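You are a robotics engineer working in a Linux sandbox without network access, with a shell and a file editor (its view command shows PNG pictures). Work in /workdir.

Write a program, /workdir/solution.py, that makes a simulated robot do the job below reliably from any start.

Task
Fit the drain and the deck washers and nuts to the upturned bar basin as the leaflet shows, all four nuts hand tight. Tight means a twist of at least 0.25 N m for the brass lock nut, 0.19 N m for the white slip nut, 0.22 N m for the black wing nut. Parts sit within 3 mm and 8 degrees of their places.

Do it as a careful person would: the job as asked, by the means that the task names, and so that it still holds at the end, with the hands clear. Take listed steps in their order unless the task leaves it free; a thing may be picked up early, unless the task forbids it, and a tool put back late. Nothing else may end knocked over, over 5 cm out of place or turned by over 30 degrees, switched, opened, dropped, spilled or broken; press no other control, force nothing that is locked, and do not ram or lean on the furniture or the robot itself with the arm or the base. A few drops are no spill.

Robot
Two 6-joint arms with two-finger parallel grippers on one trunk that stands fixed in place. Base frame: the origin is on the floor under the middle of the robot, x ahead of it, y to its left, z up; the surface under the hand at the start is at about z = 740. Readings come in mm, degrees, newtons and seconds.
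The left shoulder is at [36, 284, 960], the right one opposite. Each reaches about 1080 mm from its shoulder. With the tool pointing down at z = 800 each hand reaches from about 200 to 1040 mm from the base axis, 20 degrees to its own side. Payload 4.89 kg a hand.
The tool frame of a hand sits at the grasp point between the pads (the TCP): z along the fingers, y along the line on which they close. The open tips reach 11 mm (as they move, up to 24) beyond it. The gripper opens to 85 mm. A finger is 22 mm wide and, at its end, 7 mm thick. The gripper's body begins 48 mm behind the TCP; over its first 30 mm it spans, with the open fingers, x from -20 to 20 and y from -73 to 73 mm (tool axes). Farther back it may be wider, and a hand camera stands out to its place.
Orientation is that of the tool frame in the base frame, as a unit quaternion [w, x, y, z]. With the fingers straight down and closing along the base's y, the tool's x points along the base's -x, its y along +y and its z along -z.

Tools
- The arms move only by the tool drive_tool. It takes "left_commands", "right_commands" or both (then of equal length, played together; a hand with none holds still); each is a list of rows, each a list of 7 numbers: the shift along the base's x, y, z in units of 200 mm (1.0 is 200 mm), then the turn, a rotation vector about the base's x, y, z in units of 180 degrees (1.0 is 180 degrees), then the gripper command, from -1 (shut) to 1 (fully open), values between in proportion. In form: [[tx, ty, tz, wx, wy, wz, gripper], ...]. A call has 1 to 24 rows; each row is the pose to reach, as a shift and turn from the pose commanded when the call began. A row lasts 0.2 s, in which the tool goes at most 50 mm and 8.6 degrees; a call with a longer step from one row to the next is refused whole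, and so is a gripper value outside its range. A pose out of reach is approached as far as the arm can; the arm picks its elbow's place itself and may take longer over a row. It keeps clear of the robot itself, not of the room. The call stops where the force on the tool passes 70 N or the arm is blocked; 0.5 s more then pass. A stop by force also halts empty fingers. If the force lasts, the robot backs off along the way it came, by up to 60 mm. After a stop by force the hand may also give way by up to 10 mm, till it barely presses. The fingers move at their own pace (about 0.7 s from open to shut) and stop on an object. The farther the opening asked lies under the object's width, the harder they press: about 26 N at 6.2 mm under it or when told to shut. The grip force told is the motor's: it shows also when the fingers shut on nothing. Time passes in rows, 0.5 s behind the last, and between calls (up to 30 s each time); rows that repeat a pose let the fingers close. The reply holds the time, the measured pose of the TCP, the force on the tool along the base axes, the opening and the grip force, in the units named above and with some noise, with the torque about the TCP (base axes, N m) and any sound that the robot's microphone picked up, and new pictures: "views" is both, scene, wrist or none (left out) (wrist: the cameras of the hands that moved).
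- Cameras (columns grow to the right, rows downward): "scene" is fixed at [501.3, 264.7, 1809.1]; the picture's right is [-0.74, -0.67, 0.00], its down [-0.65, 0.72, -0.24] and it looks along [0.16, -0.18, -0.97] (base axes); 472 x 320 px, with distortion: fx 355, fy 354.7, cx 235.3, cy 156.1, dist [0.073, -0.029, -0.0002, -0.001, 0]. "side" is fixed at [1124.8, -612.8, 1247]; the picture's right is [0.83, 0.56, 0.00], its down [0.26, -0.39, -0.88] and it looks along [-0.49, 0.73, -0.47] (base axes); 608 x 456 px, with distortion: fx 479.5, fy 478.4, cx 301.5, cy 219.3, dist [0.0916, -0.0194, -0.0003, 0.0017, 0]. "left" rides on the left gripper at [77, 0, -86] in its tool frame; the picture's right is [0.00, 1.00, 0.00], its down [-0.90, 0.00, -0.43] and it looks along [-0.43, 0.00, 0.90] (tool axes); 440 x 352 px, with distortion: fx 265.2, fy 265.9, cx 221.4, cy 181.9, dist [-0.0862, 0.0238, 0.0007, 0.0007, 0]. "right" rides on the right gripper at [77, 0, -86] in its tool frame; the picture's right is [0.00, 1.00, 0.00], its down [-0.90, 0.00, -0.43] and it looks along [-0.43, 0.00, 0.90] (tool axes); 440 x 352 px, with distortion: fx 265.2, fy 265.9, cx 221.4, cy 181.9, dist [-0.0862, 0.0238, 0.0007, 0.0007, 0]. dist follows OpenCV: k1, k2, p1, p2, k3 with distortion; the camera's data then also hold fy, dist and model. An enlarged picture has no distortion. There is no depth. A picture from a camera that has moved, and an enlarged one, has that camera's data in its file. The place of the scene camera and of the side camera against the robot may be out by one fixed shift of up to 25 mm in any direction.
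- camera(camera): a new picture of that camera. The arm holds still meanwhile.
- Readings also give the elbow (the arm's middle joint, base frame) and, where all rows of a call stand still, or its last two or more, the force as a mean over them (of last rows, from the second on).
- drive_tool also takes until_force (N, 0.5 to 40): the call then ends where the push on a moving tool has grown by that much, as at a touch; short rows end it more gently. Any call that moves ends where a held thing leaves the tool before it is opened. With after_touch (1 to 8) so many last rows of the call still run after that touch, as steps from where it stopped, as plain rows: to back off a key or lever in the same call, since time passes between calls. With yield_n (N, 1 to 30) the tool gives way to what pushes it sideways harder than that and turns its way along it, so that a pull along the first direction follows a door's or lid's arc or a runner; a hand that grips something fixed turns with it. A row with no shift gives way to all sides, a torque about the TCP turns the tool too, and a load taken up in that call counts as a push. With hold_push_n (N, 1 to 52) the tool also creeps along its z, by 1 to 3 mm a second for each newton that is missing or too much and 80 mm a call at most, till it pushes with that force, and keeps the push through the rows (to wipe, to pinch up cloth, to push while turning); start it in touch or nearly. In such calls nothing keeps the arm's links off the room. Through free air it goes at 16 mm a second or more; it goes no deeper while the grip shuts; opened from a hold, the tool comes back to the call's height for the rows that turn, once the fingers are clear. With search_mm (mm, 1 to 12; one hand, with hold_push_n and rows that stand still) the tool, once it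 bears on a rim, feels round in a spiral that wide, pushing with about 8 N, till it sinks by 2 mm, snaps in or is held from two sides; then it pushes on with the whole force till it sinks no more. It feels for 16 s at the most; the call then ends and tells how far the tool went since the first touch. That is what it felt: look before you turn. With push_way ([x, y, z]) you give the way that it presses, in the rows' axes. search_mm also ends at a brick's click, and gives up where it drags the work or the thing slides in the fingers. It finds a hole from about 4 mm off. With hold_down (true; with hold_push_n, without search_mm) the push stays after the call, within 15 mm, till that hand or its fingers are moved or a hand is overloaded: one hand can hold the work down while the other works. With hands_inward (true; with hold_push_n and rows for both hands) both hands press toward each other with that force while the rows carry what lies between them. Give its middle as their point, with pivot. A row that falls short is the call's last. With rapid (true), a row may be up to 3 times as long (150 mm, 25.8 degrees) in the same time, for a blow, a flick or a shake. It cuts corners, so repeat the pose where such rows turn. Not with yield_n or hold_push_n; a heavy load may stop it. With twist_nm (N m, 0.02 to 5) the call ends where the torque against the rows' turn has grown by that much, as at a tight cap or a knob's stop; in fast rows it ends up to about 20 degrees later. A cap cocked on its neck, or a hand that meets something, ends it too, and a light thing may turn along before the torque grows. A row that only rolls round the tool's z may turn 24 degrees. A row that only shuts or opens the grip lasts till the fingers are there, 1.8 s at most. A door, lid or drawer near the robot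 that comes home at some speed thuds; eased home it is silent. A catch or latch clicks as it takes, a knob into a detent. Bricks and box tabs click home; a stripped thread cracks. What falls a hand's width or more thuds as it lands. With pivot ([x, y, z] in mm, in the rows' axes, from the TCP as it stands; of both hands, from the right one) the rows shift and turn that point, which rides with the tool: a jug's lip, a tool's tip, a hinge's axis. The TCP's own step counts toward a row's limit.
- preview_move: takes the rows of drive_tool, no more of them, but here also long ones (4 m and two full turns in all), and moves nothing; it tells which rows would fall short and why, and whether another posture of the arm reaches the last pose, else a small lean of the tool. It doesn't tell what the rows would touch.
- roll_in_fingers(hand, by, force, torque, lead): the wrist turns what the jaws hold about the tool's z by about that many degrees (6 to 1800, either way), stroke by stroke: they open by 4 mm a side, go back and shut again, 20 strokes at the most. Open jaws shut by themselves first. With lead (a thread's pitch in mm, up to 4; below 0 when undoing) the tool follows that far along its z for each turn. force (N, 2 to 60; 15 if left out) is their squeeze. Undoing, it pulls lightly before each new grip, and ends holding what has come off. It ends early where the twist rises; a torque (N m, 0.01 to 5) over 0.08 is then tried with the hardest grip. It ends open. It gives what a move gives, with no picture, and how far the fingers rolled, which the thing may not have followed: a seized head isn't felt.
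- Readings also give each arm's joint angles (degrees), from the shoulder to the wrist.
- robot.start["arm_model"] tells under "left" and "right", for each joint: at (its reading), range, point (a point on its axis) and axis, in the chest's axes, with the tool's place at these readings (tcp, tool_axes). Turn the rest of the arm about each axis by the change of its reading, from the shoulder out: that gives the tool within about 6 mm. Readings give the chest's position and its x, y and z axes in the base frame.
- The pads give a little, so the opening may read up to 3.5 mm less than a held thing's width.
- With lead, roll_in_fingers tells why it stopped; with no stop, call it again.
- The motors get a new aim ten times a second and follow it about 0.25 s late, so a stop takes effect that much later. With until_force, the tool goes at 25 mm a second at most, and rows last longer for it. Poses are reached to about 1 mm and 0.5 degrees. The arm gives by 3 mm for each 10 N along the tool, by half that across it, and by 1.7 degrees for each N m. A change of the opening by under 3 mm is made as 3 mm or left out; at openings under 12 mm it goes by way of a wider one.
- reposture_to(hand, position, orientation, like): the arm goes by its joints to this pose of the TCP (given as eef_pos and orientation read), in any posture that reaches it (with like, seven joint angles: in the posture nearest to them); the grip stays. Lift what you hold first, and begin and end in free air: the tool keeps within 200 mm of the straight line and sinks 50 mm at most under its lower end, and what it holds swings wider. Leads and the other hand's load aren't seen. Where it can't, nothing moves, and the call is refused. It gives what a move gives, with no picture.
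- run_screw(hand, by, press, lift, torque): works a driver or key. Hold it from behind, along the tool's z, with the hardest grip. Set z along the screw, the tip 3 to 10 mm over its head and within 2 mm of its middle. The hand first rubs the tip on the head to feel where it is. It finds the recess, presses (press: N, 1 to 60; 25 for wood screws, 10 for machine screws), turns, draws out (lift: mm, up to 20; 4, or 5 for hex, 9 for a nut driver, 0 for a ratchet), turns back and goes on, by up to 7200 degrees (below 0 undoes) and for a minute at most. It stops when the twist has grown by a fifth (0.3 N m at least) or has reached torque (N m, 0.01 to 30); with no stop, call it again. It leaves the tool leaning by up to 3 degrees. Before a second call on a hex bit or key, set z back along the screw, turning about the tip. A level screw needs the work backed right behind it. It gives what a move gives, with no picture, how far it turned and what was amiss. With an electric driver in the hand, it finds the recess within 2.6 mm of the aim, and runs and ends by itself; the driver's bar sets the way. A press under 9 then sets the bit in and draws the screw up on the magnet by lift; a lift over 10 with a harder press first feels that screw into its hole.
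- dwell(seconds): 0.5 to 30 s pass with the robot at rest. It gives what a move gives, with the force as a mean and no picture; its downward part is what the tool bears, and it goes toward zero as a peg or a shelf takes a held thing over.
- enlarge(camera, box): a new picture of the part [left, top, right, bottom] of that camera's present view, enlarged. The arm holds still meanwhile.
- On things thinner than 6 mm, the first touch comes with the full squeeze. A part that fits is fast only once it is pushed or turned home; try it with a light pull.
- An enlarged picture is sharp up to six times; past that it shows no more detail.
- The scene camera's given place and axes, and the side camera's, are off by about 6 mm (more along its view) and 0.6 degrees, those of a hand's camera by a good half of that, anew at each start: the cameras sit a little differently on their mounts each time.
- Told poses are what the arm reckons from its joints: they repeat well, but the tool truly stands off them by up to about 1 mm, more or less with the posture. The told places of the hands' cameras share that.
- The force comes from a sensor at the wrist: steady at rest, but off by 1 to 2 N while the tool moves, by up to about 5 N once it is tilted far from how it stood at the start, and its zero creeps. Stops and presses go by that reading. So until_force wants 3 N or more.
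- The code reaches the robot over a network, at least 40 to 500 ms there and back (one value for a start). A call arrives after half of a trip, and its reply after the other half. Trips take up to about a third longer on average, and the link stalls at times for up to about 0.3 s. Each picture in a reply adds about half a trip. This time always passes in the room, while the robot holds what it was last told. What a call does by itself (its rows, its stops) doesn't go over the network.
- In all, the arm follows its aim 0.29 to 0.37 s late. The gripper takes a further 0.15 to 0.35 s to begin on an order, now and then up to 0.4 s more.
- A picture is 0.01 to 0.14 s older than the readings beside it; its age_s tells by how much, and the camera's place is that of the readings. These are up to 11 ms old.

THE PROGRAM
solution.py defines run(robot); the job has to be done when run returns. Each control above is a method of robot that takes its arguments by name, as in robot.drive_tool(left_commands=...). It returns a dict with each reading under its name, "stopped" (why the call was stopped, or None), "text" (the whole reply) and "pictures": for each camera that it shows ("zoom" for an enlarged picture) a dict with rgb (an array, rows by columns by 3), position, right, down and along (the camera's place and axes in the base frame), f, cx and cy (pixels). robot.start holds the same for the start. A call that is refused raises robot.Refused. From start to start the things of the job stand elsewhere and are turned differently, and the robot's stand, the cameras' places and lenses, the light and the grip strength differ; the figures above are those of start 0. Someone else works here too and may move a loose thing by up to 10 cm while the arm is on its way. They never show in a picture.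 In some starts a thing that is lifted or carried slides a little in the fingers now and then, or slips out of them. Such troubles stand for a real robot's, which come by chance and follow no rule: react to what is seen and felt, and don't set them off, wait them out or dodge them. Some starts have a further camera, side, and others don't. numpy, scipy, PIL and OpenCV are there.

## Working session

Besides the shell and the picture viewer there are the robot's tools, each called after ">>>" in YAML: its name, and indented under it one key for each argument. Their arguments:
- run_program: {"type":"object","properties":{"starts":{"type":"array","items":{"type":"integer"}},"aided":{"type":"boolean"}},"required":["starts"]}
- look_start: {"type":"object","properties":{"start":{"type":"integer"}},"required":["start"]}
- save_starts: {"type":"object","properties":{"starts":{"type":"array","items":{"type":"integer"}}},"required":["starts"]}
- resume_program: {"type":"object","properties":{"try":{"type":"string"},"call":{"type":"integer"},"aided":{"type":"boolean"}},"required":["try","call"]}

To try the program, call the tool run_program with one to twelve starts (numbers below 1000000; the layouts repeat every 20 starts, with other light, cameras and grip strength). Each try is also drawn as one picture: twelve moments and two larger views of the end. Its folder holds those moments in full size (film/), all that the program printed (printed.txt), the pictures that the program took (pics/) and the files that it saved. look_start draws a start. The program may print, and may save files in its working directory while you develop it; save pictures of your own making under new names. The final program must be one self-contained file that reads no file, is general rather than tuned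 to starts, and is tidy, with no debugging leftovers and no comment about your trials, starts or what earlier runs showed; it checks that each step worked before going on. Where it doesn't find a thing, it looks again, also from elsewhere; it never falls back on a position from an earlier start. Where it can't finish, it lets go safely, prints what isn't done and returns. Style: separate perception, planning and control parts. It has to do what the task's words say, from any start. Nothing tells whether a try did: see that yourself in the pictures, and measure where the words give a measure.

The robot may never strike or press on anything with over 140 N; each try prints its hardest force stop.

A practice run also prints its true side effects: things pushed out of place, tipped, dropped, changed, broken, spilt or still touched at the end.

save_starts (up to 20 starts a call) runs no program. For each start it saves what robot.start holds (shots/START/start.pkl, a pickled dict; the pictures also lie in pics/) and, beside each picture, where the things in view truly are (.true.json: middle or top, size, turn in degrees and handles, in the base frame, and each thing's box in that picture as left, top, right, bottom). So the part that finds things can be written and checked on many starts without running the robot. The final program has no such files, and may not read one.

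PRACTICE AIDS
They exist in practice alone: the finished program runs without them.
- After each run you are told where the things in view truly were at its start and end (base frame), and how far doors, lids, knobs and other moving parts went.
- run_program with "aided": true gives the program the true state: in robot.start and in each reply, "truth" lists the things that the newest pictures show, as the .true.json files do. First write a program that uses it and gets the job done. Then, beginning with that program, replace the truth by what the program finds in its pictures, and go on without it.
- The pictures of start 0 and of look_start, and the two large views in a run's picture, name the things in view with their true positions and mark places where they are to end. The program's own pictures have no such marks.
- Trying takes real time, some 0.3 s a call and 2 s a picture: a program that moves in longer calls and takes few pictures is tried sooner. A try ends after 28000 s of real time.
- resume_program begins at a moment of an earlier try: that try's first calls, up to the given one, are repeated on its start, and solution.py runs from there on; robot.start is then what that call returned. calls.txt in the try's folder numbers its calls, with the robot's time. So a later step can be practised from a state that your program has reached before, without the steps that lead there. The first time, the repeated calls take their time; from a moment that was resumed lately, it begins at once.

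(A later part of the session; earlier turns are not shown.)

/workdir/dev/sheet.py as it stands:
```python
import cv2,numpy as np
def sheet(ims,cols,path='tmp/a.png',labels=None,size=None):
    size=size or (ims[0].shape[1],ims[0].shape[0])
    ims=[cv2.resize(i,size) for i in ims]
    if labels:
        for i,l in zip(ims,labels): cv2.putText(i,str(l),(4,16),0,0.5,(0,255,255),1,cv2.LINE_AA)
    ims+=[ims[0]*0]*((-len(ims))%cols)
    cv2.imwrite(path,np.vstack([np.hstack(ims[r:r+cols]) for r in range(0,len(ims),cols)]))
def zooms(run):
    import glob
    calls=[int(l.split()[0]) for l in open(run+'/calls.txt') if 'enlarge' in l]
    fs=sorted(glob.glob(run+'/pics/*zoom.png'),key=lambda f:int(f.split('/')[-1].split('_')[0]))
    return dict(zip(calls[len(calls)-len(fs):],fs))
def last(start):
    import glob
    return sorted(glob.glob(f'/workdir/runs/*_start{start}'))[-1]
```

```bash
cd /workdir; cat src/20_perception.py
```

```text
# ======================================================================================
# Perception
# ======================================================================================

@dataclass(eq=False)
class Ring:
    """A round thing as it was seen: the middle and the outward normal of its top face."""
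    kind: Kind
    centre: np.ndarray
    axis: np.ndarray = field(default_factory=UP.copy)
    support: float = 0.0    # the share of its edges that the picture shows
    wings: float = 0.0      # the heading of a wing nut's wings

    @property
    def foot(self):
        return self.centre - self.kind.height * self.axis

    @property
    def middle(self):
        return self.centre - self.kind.height / 2 * self.axis

    @property
    def tilt(self):
        return angle_between(self.axis, UP)

    @property
    def level(self):
        return self.tilt < 8.0

    @property
    def toppled(self):
        """Whether it is too far over to be taken by its top."""
        return self.tilt > 35.0 and not self.kind.offset

    @property
    def lying(self):
        return 60.0 < self.tilt < 135.0 and bool(self.kind.under)

    @property
    def inverted(self):
        return self.tilt >= 135.0 and bool(self.kind.under)

    def reversed(self):
        return Ring(self.kind, self.foot, -self.axis, self.support)

    def circle(self, radius, count=96, below=0.0):
        """Points and tangents of a circle about its axis."""
        turn = np.linspace(0.0, 2 * np.pi, count, endpoint=False)
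        frame = swing(UP, self.axis)
        spokes = np.c_[np.cos(turn), np.sin(turn), 0 * turn] @ frame.T
        return self.centre - below * self.axis + radius * spokes, np.cross(self.axis, spokes)

    def face_edges(self, eye):
        """Points and tangents of the edges of its upper face.  On a thin ring of one even colour,
        a wall that faces the eye shows its lower edge and not its upper."""
        radii, below = (self.kind.under, self.kind.height) if self.inverted else (self.kind.edges, 0.0)
        points, tangents = map(np.vstack, zip(*[self.circle(radius, below=below) for radius in radii]))
        if self.kind.rail and self.kind.tint != "steel":
            outward = np.repeat([1.0, -1.0], len(points) // 2)
            facing = outward * (np.cross(tangents, self.axis) * unit(eye - points)).sum(axis=1)
            points = points - np.clip(facing / 0.02, 0.0, 1.0)[:, None] * self.kind.height * self.axis
        return points, tangents

    def side_edges(self, eye):
        """Points and tangents of what its side shows to an eye: the top rim, the rims of the foot, the flanks."""
        kind = self.kind
        body, foot, shoulder = kind.edges[0], kind.under[0], kind.height - kind.flange
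        out = np.cross(self.axis, np.cross(eye - self.centre, self.axis))
        near_side = np.arccos(min(0.9, body / np.linalg.norm(out)))
        eye_level = (self.centre - eye) @ self.axis

        def spokes(spread, count):
            turn = np.linspace(-spread, spread, count)[:, None]
            return np.cos(turn) * unit(out) + np.sin(turn) * np.cross(self.axis, unit(out))

        edges = []
        for radius, below, open_to_eye in ((body, 0.0, eye_level < -20.0), (foot, shoulder, False),
                                           (foot, kind.height, eye_level > kind.height + 20.0)):
            rim = spokes(3.05 if open_to_eye else near_side, 40)
            edges.append((self.centre - below * self.axis + radius * rim, np.cross(self.axis, rim)))
        depths = np.linspace(kind.wings, kind.height, 36)[:, None]
        radii = np.where(depths > shoulder, foot, body)
        edges += [(self.centre - depths * self.axis + radii * spoke, 0 * depths + self.axis)
                  for spoke in spokes(near_side, 2)]
        return tuple(map(np.vstack, zip(*edges)))


def told_pose(picture):
    """Where the robot says that the camera of this picture is."""
    left, _, right = np.linalg.svd(np.array([picture["right"], picture["down"], picture["along"]]).T)
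    return Pose(np.array(picture["position"], float), left @ right)


class View:
    """An enlarged (hence undistorted) picture and the place of its camera."""

    def __init__(self, picture, correction=np.zeros(6)):
        self.told = told_pose(picture)
        self.focal = float(picture["f"])
        self.middle = np.array([picture["cx"], picture["cy"]], float)
        self.rgb = np.asarray(picture["rgb"], np.float32)
        self.correct(correction)
        smooth = cv2.GaussianBlur(np.sqrt(self.rgb + 4.0), (0, 0), 1.0)
        self.slopes = [cv2.Sobel(smooth, cv2.CV_32F, dx, 1 - dx) / 8 for dx in (1, 0)]
        self.grain = max(0.012, float(np.median(np.linalg.norm(self.slopes[0], axis=2))))

    def correct(self, correction):
        """Apply a shift and a turn of the camera on its mount."""
        self.camera = Pose(self.told.to_base(correction[:3]), self.told.R @ rotation(correction[3:]))

    def project(self, points):
        local = self.camera.to_local(points)
        return local[..., :2] / np.maximum(local[..., 2:], 1.0) * self.focal + self.middle

    def on_level(self, pixels, z):
        """Where the rays of these pixels meet a level plane."""
        rays = np.c_[(np.asarray(pixels, float) - self.middle) / self.focal, np.ones(len(pixels))] @ self.camera.R.T
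        return self.camera.p + rays * ((z - self.camera.p[2]) / np.minimum(rays[:, 2:], -0.2))

    def shows(self, pixels, margin=2.0):
        size = np.array(self.rgb.shape[1::-1]) - 1
        return np.all((pixels >= margin) & (pixels <= size - margin), axis=-1)

    def pixels_per_mm(self, point):
        return self.focal / np.linalg.norm(point - self.camera.p)

    @staticmethod
    def sample(image, pixels):
        grid = np.ascontiguousarray(pixels, np.float32)
        values = cv2.remap(image, grid if grid.ndim == 3 else grid[None], None, cv2.INTER_LINEAR,
                           borderMode=cv2.BORDER_REPLICATE)
        return values if grid.ndim == 3 else values[0]

    def colours_at(self, points):
        return self.sample(self.rgb, self.project(points)) + 2.0

    def slope_along(self, pixels, normals):
        """The colour gradient at these pixels, in the given directions."""
        return sum(self.sample(self.slopes[i], pixels) * normals[..., i, None] for i in range(2))

    def outline(self, ring, whole=False):
        """Pixels of the ring's edges, and the edges' normals in the picture.  They are those of
        its upper face or, if it lies on its side, of that; the whole outline has both."""
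        eye = self.camera.p
        edges = [ring.side_edges(eye) if ring.lying else ring.face_edges(eye)]
        if whole and ring.kind.flange:
            edges.append(ring.face_edges(eye) if ring.inverted else ring.side_edges(eye))
        points, tangents = map(np.vstack, zip(*edges))
        pixels = self.project(points)
        along = unit(self.project(points + 0.01 * tangents) - pixels + 1e-12)
        return pixels, np.c_[along[:, 1], -along[:, 0]]

    def edge_field(self, plane):
        """For each pixel of a resampled picture, its edge's normal as a complex number of twice that
        angle; its length goes from 0 for no edge to 1 for a clear one."""
        smooth = cv2.GaussianBlur(np.sqrt(plane + 4.0), (0, 0), 0.9)
        slope = (cv2.Sobel(smooth, cv2.CV_32F, 1, 0) + 1j * cv2.Sobel(smooth, cv2.CV_32F, 0, 1)) / 8
        doubled = (slope * slope).sum(axis=2)
        return doubled / (np.abs(doubled) + (3 * self.grain) ** 2)


def edge_points(view, ring, reach, whole=False):
    """For points round the ring's edges, the strongest edge within reach (pixels) in the picture."""
    pixels, normals = view.outline(ring, whole)
    steps = np.linspace(-reach, reach, 21)
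    strength = np.linalg.norm(view.slope_along(pixels[:, None] + steps[:, None] * normals[:, None],
                                               normals[:, None]), axis=2)
    peaks = (strength[:, 1:-1] >= strength[:, :-2]) & (strength[:, 1:-1] > strength[:, 2:])
    best = np.argmax(peaks * strength[:, 1:-1] * (1 - 0.5 * (steps[1:-1] / reach) ** 2), axis=1) + 1
    rows = np.arange(len(pixels))
    before, peak, after = (strength[rows, best + k] for k in (-1, 0, 1))
    offset = steps[best] + (steps[1] - steps[0]) * 0.5 * (before - after) / np.minimum(before - 2 * peak + after, -1e-9)
    found = pixels + np.clip(offset, -reach, reach)[:, None] * normals
    across = np.linalg.norm(view.slope_along(found, normals[:, ::-1] * [1, -1]), axis=1)
    good = peaks[rows, best - 1] & (peak > 2.5 * view.grain) & (across < 0.6 * peak) & view.shows(pixels, reach)
    return found, normals, good


def edge_misses(view, ring, edges, whole=False):
    found, normals, good = edges
    return ((view.outline(ring, whole)[0] - found) * normals).sum(axis=1)[good]


def edge_support(view, ring, whole=False):
    """The share of the ring's edges that the picture shows."""
    scale = view.pixels_per_mm(ring.centre)
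    edges = edge_points(view, ring, max(2.0, 0.6 * scale), whole)
    return float(np.sum(np.abs(edge_misses(view, ring, edges, whole)) < max(0.7, 0.3 * scale)) / len(edges[2]))


def fit_ring(view, guess, level_doubt=5.0, tilt_doubt=0.01, reach=1.5, whole=False):
    """Pull a ring onto its edges in the picture.  The doubts say how far its height and its
    tilt may be from the guess; reach (mm) how far its edges may be."""
    frame = swing(UP, guess.axis)
    scale = view.pixels_per_mm(guess.centre)
    noise = max(0.4, 0.1 * scale)

    def ring_at(x):
        shift = x[:3] if guess.lying else frame @ x[:3]
        return Ring(guess.kind, guess.centre + shift, frame @ rotation([x[3], x[4], 0.0]) @ UP)

    x = np.zeros(5)
    prior = np.diag(1 / np.array([20.0, 20.0, level_doubt, tilt_doubt, tilt_doubt]) ** 2)
    for share in (1.0, 1.0, 0.7, 0.5, 0.4):
        window = max(2.0, reach * share * scale)
        edges = edge_points(view, ring_at(x), window, whole)
        if edges[2].sum() < 12:
            return Ring(guess.kind, guess.centre, guess.axis)
        misses = edge_misses(view, ring_at(x), edges, whole)
        jacobian = np.array([edge_misses(view, ring_at(x + step), edges, whole) - misses
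                             for step in 0.01 * np.eye(5)]).T / 0.01
        step = np.zeros(5)
        for width in (0.5 * window, 0.25 * window, max(noise, 0.15 * window)):
            weights = 0.1 / noise ** 2 / (1 + ((misses + jacobian @ step) / width) ** 2) ** 2
            step = -np.linalg.solve(jacobian.T @ (weights[:, None] * jacobian) + prior,
                                    jacobian.T @ (weights * misses) + prior @ x)
        x = x + step
    ring = ring_at(x)
    ring.support = edge_support(view, ring, whole)
    return ring


def tint_matches(view, ring):
    """Whether the ring's face has the colour of its kind; for one that lies or leans far over, its side."""
    kind = ring.kind
    face = ring.reversed() if ring.inverted else ring
    aslant = ring.lying or kind.topples and face.tilt > 20.0
    if aslant:
        across = unit(np.cross(ring.axis, view.camera.p - ring.middle))
        face = Ring(kind, ring.middle)
        colours = view.colours_at(ring.middle + np.linspace(-13.0, 13.0, 27)[:, None] * across)
    else:
        colours = view.colours_at(face.circle(kind.face, 48)[0])
    red, green, blue = np.median(colours, axis=0)
    around, bore = (np.median(view.colours_at(face.circle(radius, 48)[0])[:, 1])
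                    for radius in (kind.radius + (14.0 if aslant else 7.0), 0.7 * kind.edges[-1]))
    grey = blue > 0.72 * red
    ruddy = red > 1.6 * green and blue > 0.55 * green
    yellow = blue < 0.65 * green and red < 1.7 * green
    streaked = colours[:, 1].std() > 0.2 * colours[:, 1].mean()
    return {"black": grey and green < (0.95 if aslant and not ring.lying else 0.75) * around,
            "white": grey and green > 0.85 * around,
            "steel": grey and green > 0.4 * around,
            "red": ruddy,
            "brass": yellow,
            "chrome": grey and streaked if aslant else bore < 1.1 * around and not ruddy,
            "steel bore": grey and bore < 0.7 * green,
            "brass bore": yellow and bore < 0.7 * green}[kind.tint]


def ring_peaks(view, guess, span, count):
    """Places in the guess's plane, within span of it, where the picture has edges like the ring's."""
    cell = float(np.clip(0.8 / view.pixels_per_mm(guess.centre), 0.35, 0.9))
    half = int((span + guess.kind.edges[0] + 3) / cell)
    frame = swing(UP, guess.axis)
    across, down = np.meshgrid(*[np.arange(-half, half + 1) * cell] * 2)
    pixels = view.project(guess.centre + across[..., None] * frame[:, 0] + down[..., None] * frame[:, 1])
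    edges = view.edge_field(view.sample(view.rgb, pixels)) * view.shows(pixels)

    size = int((guess.kind.edges[0] + 3) / cell)
    x, y = np.meshgrid(*[np.arange(-size, size + 1) * cell] * 2)
    band = sum(np.exp(-0.5 * ((np.hypot(x, y) - radius) / 0.5) ** 2) / radius for radius in guess.kind.edges)
    turn = 2 * np.arctan2(y, x)
    score = sum(cv2.filter2D(np.float32(part), -1, np.float32(band * wave(turn) / band.sum()))
                for part, wave in ((edges.real, np.cos), (edges.imag, np.sin)))
    score[np.hypot(across, down) > span] = 0
    rings = []
    for _ in range(count):
        row, column = np.unravel_index(np.argmax(score), score.shape)
        if score[row, column] < 0.2:
            break
        centre = guess.centre + across[row, column] * frame[:, 0] + down[row, column] * frame[:, 1]
        rings.append(Ring(guess.kind, centre, guess.axis, float(score[row, column])))
        cv2.circle(score, (int(column), int(row)), int(0.4 * guess.kind.edges[0] / cell), 0, -1)
    return rings


def find_rings(view, guess, span, count=1, level_doubt=6.0, tilt_doubt=8.0):
    """Rings of the guess's kind near it, the clearest first.  Their support is the mean of how
    well the template matched and how much of their edges the fit found."""
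    rings = []
    for peak in ring_peaks(view, guess, span, count + 2):
        if peak.support < 0.4 or not tint_matches(view, peak):
            continue
        ring = fit_ring(view, peak, level_doubt, tilt_doubt)
        ring.support = (ring.support + peak.support) / 2
        if view.shows(view.outline(ring)[0]).mean() > 0.85 and tint_matches(view, ring):
            rings.append(ring)
    return apart(rings)[:count]


def apart(rings):
    """The clearest of the rings that are too near each other to be different things."""
    kept = []
    for ring in sorted(rings, key=lambda r: -r.support):
        if all(flat_distance(ring.centre, other.centre) > 25.0 for other in kept):
            kept.append(ring)
    return kept


def measure_ring(view, guess, span=12.0, level_doubt=3.0, tilt_doubt=0.01, any_tint=False):
    """The ring in a close picture, or None.  Unless its level is sure, its template is tried at
    several distances; where it is found at about the guess's level, it is drawn toward that level."""
    sure = level_doubt < 1.0
    sight = unit(guess.centre - view.camera.p)
    step = 0.5 * np.linalg.norm(guess.centre - view.camera.p) / guess.kind.edges[0]
    best = None
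    for farther in (0.0,) if sure else (0.0, step, -step, 2.2 * step, -2.2 * step):
        for peak in ring_peaks(view, Ring(guess.kind, guess.centre + farther * sight, guess.axis), span, 2):
            ring = fit_ring(view, peak, level_doubt if sure else 20.0, tilt_doubt, reach=1.0)
            if (any_tint or tint_matches(view, ring)) and (best is None or ring.support > best.support):
                best = ring
        if best is not None and best.support > 0.7:
            break
    if best is None or best.support < 0.4:
        return None
    sight = best.centre - view.camera.p
    level = best.centre + sight * ((guess.centre - best.centre) @ best.axis) / (sight @ best.axis)
    if np.linalg.norm(level - best.centre) < 0.5 * step:
        return fit_ring(view, Ring(best.kind, level, best.axis), level_doubt, tilt_doubt, reach=0.6)
    return best


def resting(kind, point, axis):
    """A part with this axis that rests on a level surface, its middle over point."""
    top, foot = (radii[0] * np.hypot(axis[0], axis[1]) + side * kind.height / 2 * axis[2]
                 for radii, side in ((kind.edges, -1), (kind.under or kind.edges, 1)))
    return Ring(kind, point + max(top, foot) * UP + kind.height / 2 * axis, axis)


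def resting_poses(kind, point):
    """Ways in which a part may have come to rest on a point: upright, leaning, lying or inverted."""
    tilts = [(tilt, 13.0) for tilt in (0.0, 13.0, 26.0, 39.0, 52.0)]
    if kind.under:
        lying = 90.0 + np.degrees(np.arctan2(kind.under[0] - kind.edges[0], kind.height - kind.flange))
        step = min(8.0, 290.0 / kind.height)
        tilts += [(lying - 26.0, step), (lying - 13.0, step), (lying, step), (179.0, step)]
    return [resting(kind, point, rotation(tilt * direction(yaw)) @ UP) for tilt, step in tilts
            for yaw in np.linspace(0.0, 360.0, max(1, int(360.0 * np.sin(np.radians(tilt)) / step)), endpoint=False)]


def match_poses(view, guesses, span):
    """The best fitting of these poses of a part, each shifted across the picture within span; or None.
    A fit may come out higher than its guess, since a part can lie on another, but hardly lower."""
    scale = view.pixels_per_mm(guesses[0].middle)
    shrink = min(1.0, (1.0 if span > 20.0 else 1.5) / scale)
    reach = int(span * shrink * scale)
    plane = cv2.resize(view.rgb, None, fx=shrink, fy=shrink, interpolation=cv2.INTER_AREA)
    windows = sliding_window_view(np.pad(view.edge_field(plane), 2 * reach), (2 * reach + 1,) * 2)
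    peaks = []
    for guess in guesses:
        pixels, normals = view.outline(guess, whole=True)
        cells = np.clip(np.rint((pixels + 0.5) * shrink - 0.5) + reach, 0, np.array(windows.shape[1::-1]) - 1)
        columns, rows = cells.astype(int).T
        score = np.tensordot(np.complex64((normals @ [1, -1j]) ** 2), windows[rows, columns], 1).real / len(pixels)
        shift = (np.array(np.unravel_index(np.argmax(score), score.shape)[::-1]) - reach) / shrink
        middle = view.on_level([view.project(guess.middle) + shift], guess.middle[2])[0]
        peaks.append(Ring(guess.kind, guess.centre + middle - guess.middle, guess.axis, score.max()))
    peaks = (peak for peak in sorted(peaks, key=lambda ring: -ring.support) if tint_matches(view, peak))
    fits = [(fit_ring(view, peak, 5.0, 6.0, reach=2.0, whole=True), peak) for peak in islice(peaks, 12)]
    fits += [(fit_ring(view, fit_ring(view, peak, 5.0, 10.0, reach=2.5), 5.0, 6.0, reach=1.0, whole=True), peak)
             for _, peak in fits[:4] if not peak.lying]
    return max((ring for ring, peak in fits if ring.middle[2] > peak.middle[2] - 6.0 and tint_matches(view, ring)),
               key=lambda ring: ring.support, default=None)


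def find_resting(view, kind, place, span):
    """A part that rests in any attitude within span of a place, or None."""
    ring = match_poses(view, resting_poses(kind, place), span)
    if ring is not None and ring.support < 0.7:
        again = match_poses(view, resting_poses(kind, np.r_[ring.middle[:2], place[2]]), 9.0)
        ring = again if again is not None and again.support > ring.support else ring
    debug("resting", kind.name, ring and (ring.middle, ring.tilt, heading(ring.axis), ring.support))
    if ring is not None and ring.lying and kind.tint == "chrome":
        return flange_last(view, ring) if ring.support > 0.33 else None
    return ring if ring is not None and ring.support > 0.55 else None


def flange_last(view, tube):
    """A lying tube, turned so that its foot is the end that shows more edges across it: the flange."""
    along, across = np.meshgrid(np.arange(-9.0, 9.0, 0.2), np.arange(-24.0, 24.0, 0.4))
    patch = 12.0 * UP + along[..., None] * tube.axis + across[..., None] * unit(np.cross(UP, tube.axis))
    marks = []
    for end in (tube.centre, tube.foot):
        plane = cv2.GaussianBlur(np.sqrt(view.sample(view.rgb, view.project(end + patch)) + 4.0), (0, 0), 1.0)
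        marks.append(np.minimum(np.linalg.norm(np.diff(plane, axis=1), axis=2), 0.3).mean())
    debug("ends", marks[1] / marks[0])
    return tube if marks[1] > marks[0] else tube.reversed()


def new_spots(before, after, level):
    """Pixels of a wide picture round which it has edges that an earlier one lacks, the most first."""
    rows, columns = np.indices(after.rgb.shape[:2])
    pixels = before.project(after.on_level(np.c_[columns.ravel(), rows.ravel()], level)).reshape(*rows.shape, 2)
    old, new = (np.linalg.norm(np.hypot(*view.slopes), axis=2) for view in (before, after))
    old = before.sample(cv2.dilate(old, np.ones((5, 5))), pixels)
    fresh = (new > 1.5 * old + 3.0 * after.grain + 0.05) & before.shows(pixels)
    count, labels = cv2.connectedComponents(cv2.dilate(fresh.astype(np.uint8), np.ones((19, 19))))
    spots = [np.argwhere(fresh & (labels == label))[:, ::-1] for label in range(1, count)]
    spots = sorted((spot for spot in spots if len(spot) > 50), key=len, reverse=True)
    return [(spot.min(axis=0) + spot.max(axis=0)) / 2 for spot in spots]


def calibrate_camera(views, rings, level):
    """The shift and turn of a hand camera on its mount that make one ring, seen from several poses
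    of the hand, stand in one place at about this level.  Gives them, the place and the worst miss."""
    seen = [view.camera.to_local(ring.centre) for view, ring in zip(views, rings)]

    def misses(x):
        found = []
        for view, local in zip(views, seen):
            view.correct(x[:6])
            miss = swing(local, UP) @ (view.camera.to_local(x[6:]) - local)
            found.append(miss * [1.0, 1.0, 50.0 / np.linalg.norm(local)])
        return np.array(found)

    def residuals(x):
        return np.r_[misses(x).ravel() / 0.3, x[:3] / 4.0, x[3:6] / 0.5, (x[8] - level) / 0.6]

    x = least_squares(residuals, np.r_[np.zeros(6), rings[-1].centre], loss="soft_l1", f_scale=2.0).x
    return x[:6], x[6:], float(np.linalg.norm(misses(x), axis=1).max())


def wing_heading(view, nut):
    """The heading of a wing nut's wings, and how clearly they show."""
    level = Ring(nut.kind, nut.centre - 2.5 * nut.axis, nut.axis)
    shade = np.mean([view.sample(view.rgb, view.project(level.circle(radius, 120)[0]))[:, 1]
                     for radius in (18.0, 19.0, 20.0)], axis=0)
    lighter = np.maximum(shade[:60], shade[60:])
    dark = np.clip(1 - lighter / np.median(lighter), 0.0, None) ** 2
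    spokes = level.circle(1.0, 120)[0][:60] - level.centre
    doubled = dark @ np.exp(2j * np.arctan2(spokes[:, 1], spokes[:, 0]))
    return float(np.degrees(np.angle(doubled)) / 2), float(np.sqrt(dark.max()))


def rail_heading(view, ring):
    """The heading of the straight edges under a ring: that of the rail on which it lies."""
    across, down = np.meshgrid(*[np.arange(-45.0, 45.0, 0.5)] * 2)
    pixels = view.project(ring.foot + np.dstack([across, down, 0 * across]))
    plane = cv2.GaussianBlur(np.sqrt(view.sample(view.rgb, pixels) + 4.0), (0, 0), 1.2)
    slope = (cv2.Sobel(plane, cv2.CV_32F, 1, 0) + 1j * cv2.Sobel(plane, cv2.CV_32F, 0, 1)).sum(axis=2)
    radius = np.hypot(across, down)
    clear = (radius > ring.kind.edges[0] + 4) | (radius < ring.kind.edges[-1] - 4)
    votes = np.abs(slope) * (clear & view.shows(pixels) & (radius < 45))
    turn = np.degrees(np.angle(slope))
    tally = [(votes * (np.abs(wrap(turn - normal, 180.0)) < 4)).sum() for normal in range(0, 180, 2)]
    return float(wrap(2 * np.argmax(tally) + 90.0, 180.0))


def find_parts(view, floor, kinds):
    """Spots in a wide picture where a ring of these kinds may stand upright: for each, the rings
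    that it may be, the clearest first."""
    height, width = view.rgb.shape[:2]
    found = []
    for kind in kinds:
        corners = view.on_level([[0, 0], [width, 0], [0, height], [width, height]], floor + kind.lying_height)
        middle = corners.mean(axis=0)
        span = min(300.0, np.linalg.norm(corners - middle, axis=1).max())
        found += [ring for ring in find_rings(view, Ring(kind, middle), span, 2) if ring.support > 0.42]
    spots = []
    for ring in sorted(found, key=lambda r: -r.support):
        pixel, near = view.project(ring.centre), 8.0 * view.pixels_per_mm(ring.centre)
        same = [spot for spot in spots if np.linalg.norm(view.project(spot[0].centre) - pixel) < near]
        if same:
            same[0].append(ring)
        else:
            spots.append([ring])
    return spots


def unchanged(before, after):
    """Whether two lists of rings show the same things in the same places."""
    return len(before) == len(after) and all(
        any(old.kind is new.kind and np.linalg.norm(old.centre - new.centre) < 9.0 for new in after) for old in before)


def match_layout(points, sightings):
    """The shift and turn on the table that take most points on to one of their sightings, or None."""
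    best, most = None, 1.0
    for i, j in combinations(range(len(points)), 2):
        for a, b in product(sightings[i], sightings[j]):
            turn = wrap(heading(b - a) - heading(points[j] - points[i]))
            matrix = rotation(turn * UP)
            move = Pose(((a + b) - matrix @ (points[i] + points[j])) * [0.5, 0.5, 0.0], matrix)
            hits = sum(any(flat_distance(move.to_base(point), seen) < 6.0 for seen in found)
                       for point, found in zip(points, sightings))
            if hits - abs(turn) / 60.0 > most:
                best, most = move, hits - abs(turn) / 60.0
    return best


class TableMap:
    """Which cells of the table's plane were in view, and which of them showed bare wood."""
    CELL = 5.0

    def __init__(self, level):
        x, y = np.meshgrid(np.arange(350.0, 1200.0, self.CELL), np.arange(-800.0, 800.0, self.CELL))
        self.cells = np.dstack([x, y, np.full_like(x, level)])
        self.seen, self.bare = np.zeros((2, *x.shape), bool)

    def enter(self, view):
        pixels = view.project(self.cells)
        smooth = cv2.blur(view.rgb, (3, 3)) + 4.0
        greyness = smooth[..., 2] / smooth[..., 0]
        limit = np.clip(1.4 * np.percentile(greyness, 8), 0.6, 0.85)
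        self.seen |= view.shows(pixels)
        self.bare |= view.shows(pixels) & (view.sample(greyness, pixels) < limit)

    def clear_cells(self, radius):
        """The cells with bare table this far round them."""
        room = cv2.distanceTransform(self.bare.astype(np.uint8), cv2.DIST_L2, 5) * self.CELL
        return self.cells[::3, ::3][room[::3, ::3] > radius]

    def covered_patch(self, within):
        """The cells of the largest broad patch, within this mask, where something covers the table."""
        covered = cv2.morphologyEx((self.seen & ~self.bare & within).astype(np.uint8), cv2.MORPH_OPEN, np.ones((15, 5)))
        count, labels, stats, _ = cv2.connectedComponentsWithStats(covered)
        if count < 2:
            return None
        return self.cells[labels == 1 + np.argmax(stats[1:, cv2.CC_STAT_AREA])]
```

```bash
cd /workdir; cat dev/late.py dev/build.sh dev/full.py dev/lib.py dev/pics.py; grep -n "on post" runs/035_start40*/log.txt
```

```text
# test: parts let go just over their posts; tp washer and tailpiece taken off again
def run(robot):
    job = make(robot); job.survey()
    for arm in job.arms: job.calibrate(arm)
    lower=job.lower; secure=job.secure; seen=set(); fails=Counter()
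    def lower2(arm,step,post,yaw,low):
        i=LEAFLET.index(step)
        if i not in seen and i in (0,2,5,6,8,9):
            seen.add(i); keep=arm.asked_gap; held=arm.held; arm.held=None; arm.set_gap(arm.gap+8); arm.set_gap(arm.gap); arm.lost_at=arm.pose.to_base(held.centre)
            raise Trouble('test slip')
        return lower(arm,step,post,yaw,low)
    def secure2(step):
        i=LEAFLET.index(step)
        if i in (1,7,8) and fails[i]<2: fails[i]+=1; raise Trouble('test check')
        return secure(step)
    job.lower=lower2; job.secure=secure2
    global troubled
    troubled=lambda b:None
    try:
        for step in LEAFLET: job.fit(step)
        print('ALL DONE')
    except Trouble as t: print('Stopping',t)
    job.withdraw()
#!/bin/bash
# usage: build.sh X.py [state.pkl]
cd /workdir; cat src/[0-8]*.py dev/dbg.py dev/$1 > solution.py
if [ -n "$2" ]; then echo "STATE='$(base64 -w0 $2)'" >> solution.py; python3 -c "
import pickle;print('resume at call',pickle.load(open('$2','rb'))['n'])"; fi
python3 -m py_compile solution.py
def run(robot):
    job = make(robot)
    try:
        if not job.scene.drain: job.survey()
        debug('leaflet',job.scene.leaflet,[(r.kind.name,r.centre,r.tilt,r.support) for r in job.scene.loose])
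        for arm in job.arms:
            if not arm.correction.any(): job.calibrate(arm)
        for i,step in enumerate(LEAFLET):
            if step not in job.done:
                save_state(job,f'step{i}'); job.fit(step)
    except Trouble as trouble:
        print(f"Stopping: {trouble}.")
    job.withdraw()
    undone = [step.kind.name for step in LEAFLET if step not in job.done]
    print("Not done: " + ", ".join(undone) + "." if undone else "ALL DONE")
import sys,glob,pickle,time,json,base64
exec(''.join(open(f).read() for f in sorted(glob.glob('/workdir/src/[0-8]*.py')))+open('/workdir/dev/dbg.py').read())
from sheet import sheet
print=_print
def debug(*a): _print(*map(_fmt,a))
class Fake:
    Refused=Exception
    start=None
def load(path):
    global STATE
    STATE=base64.b64encode(open(path,'rb').read())
    return make(Fake())
def picture(png):
    d=json.load(open(png.replace('.png','.json'))); d['rgb']=cv2.imread(png)[...,::-1]; return d
import sys
from sheet import *
# usage: pics.py START:call,call ... [COLS]
items=[];cols=4
for a in sys.argv[1:]:
    if ':' not in a: cols=int(a); continue
    s,cs=a.split(':'); run=last(s) if '_' not in s else '/workdir/runs/'+s; z=zooms(run)
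    for c in cs.split(','):
        if '-' in c: lo,hi=map(int,c.split('-')); items+=[(f'{s} {k}',z[k]) for k in z if lo<=k<=hi]
        else: k=max(k for k in z if k<=int(c)); items.append((f'{s} {k}',z[k]))
cols=min(cols,len(items)); w=min(440,1584//cols)
sheet([cv2.imread(f) for _,f in items],cols,path='/workdir/tmp/a.png',labels=[l for l,_ in items],size=(w,w*4//5))
runs/035_start404/log.txt:30:[98 210s] on post ([ 0.1 -0.1 -0.2], 0.85, 0.61)
runs/035_start404/log.txt:42:[133 294s] on post ([ 0.  -0.   0.2], 0.82, 0.62)
runs/035_start404/log.txt:46:[146 330s] on post ([ 0.7 -0.2  0.8], 1.89, 0.62)
runs/035_start404/log.txt:56:[181 413s] on post ([-0.1  0.1 -1. ], 0.35, 0.89)
runs/035_start404/log.txt:120:[443 946s] on post None
runs/035_start406/log.txt:37:[123 226s] on post ([-0.  -0.5 -0.3], 0.38, 0.69)
runs/035_start406/log.txt:49:[158 302s] on post ([-0.6 -0.2 -0.6], 1.87, 0.60)
runs/035_start406/log.txt:65:[212 415s] on post ([ 0.1  0.1 -1. ], 0.26, 0.94)
runs/035_start406/log.txt:134:[500 945s] on post None
```

```bash
cd /workdir/dev; python3 pics.py 035_start404:432-443 035_start406:488-500 4; sed -n 112,125p ../runs/035_start404/log.txt
```

```text
[420 898s] pushed 20.00 [ 1.   0.3 -0.3]
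[422 901s] SECURED black drain gasket -0.28
[429 924s] hover red friction ring left 0.00 0.00 0.00 [740.8 310.4 754. ] ([740.  310.4 754.9], 0.43, 0.93)
[432 929s] down False -0.0 p [740.2 310.7 768.4] yaw 0.00 F [-0.9 -0.5  0.4] T (0.04, -0.14, 0.03) gap 72.50 
[435 933s] held ([-0.1  0.1 -0.1], 0.33, 0.90) gap 58.00
[438 940s] post 0.00 138.00 [817.1  75.1 901. ] ([-0.3 -0.1  0.1], 1.00)
[439 940s] held ([-0.1 -0.1  0.1], 0.18, 0.85) gap 58.00
[443 946s] PRINT Trying again: test slip.
[443 946s] on post None
[447 950s] resting chrome tailpiece ([809.3  67.1 924.8], 50.34, 105.07, 0.25)
[447 950s] confirm ((chrome tailpiece, 0.53)) ()
[450 957s] resting chrome tailpiece ([614.2 120.3 804.6], 26.39, -178.69, 0.34)
[450 957s] confirm ((chrome tailpiece, 0.50)) ()
[455 967s] resting chrome tailpiece ([805.8  64.3 918.8], 51.98, 95.86, 0.22)
```

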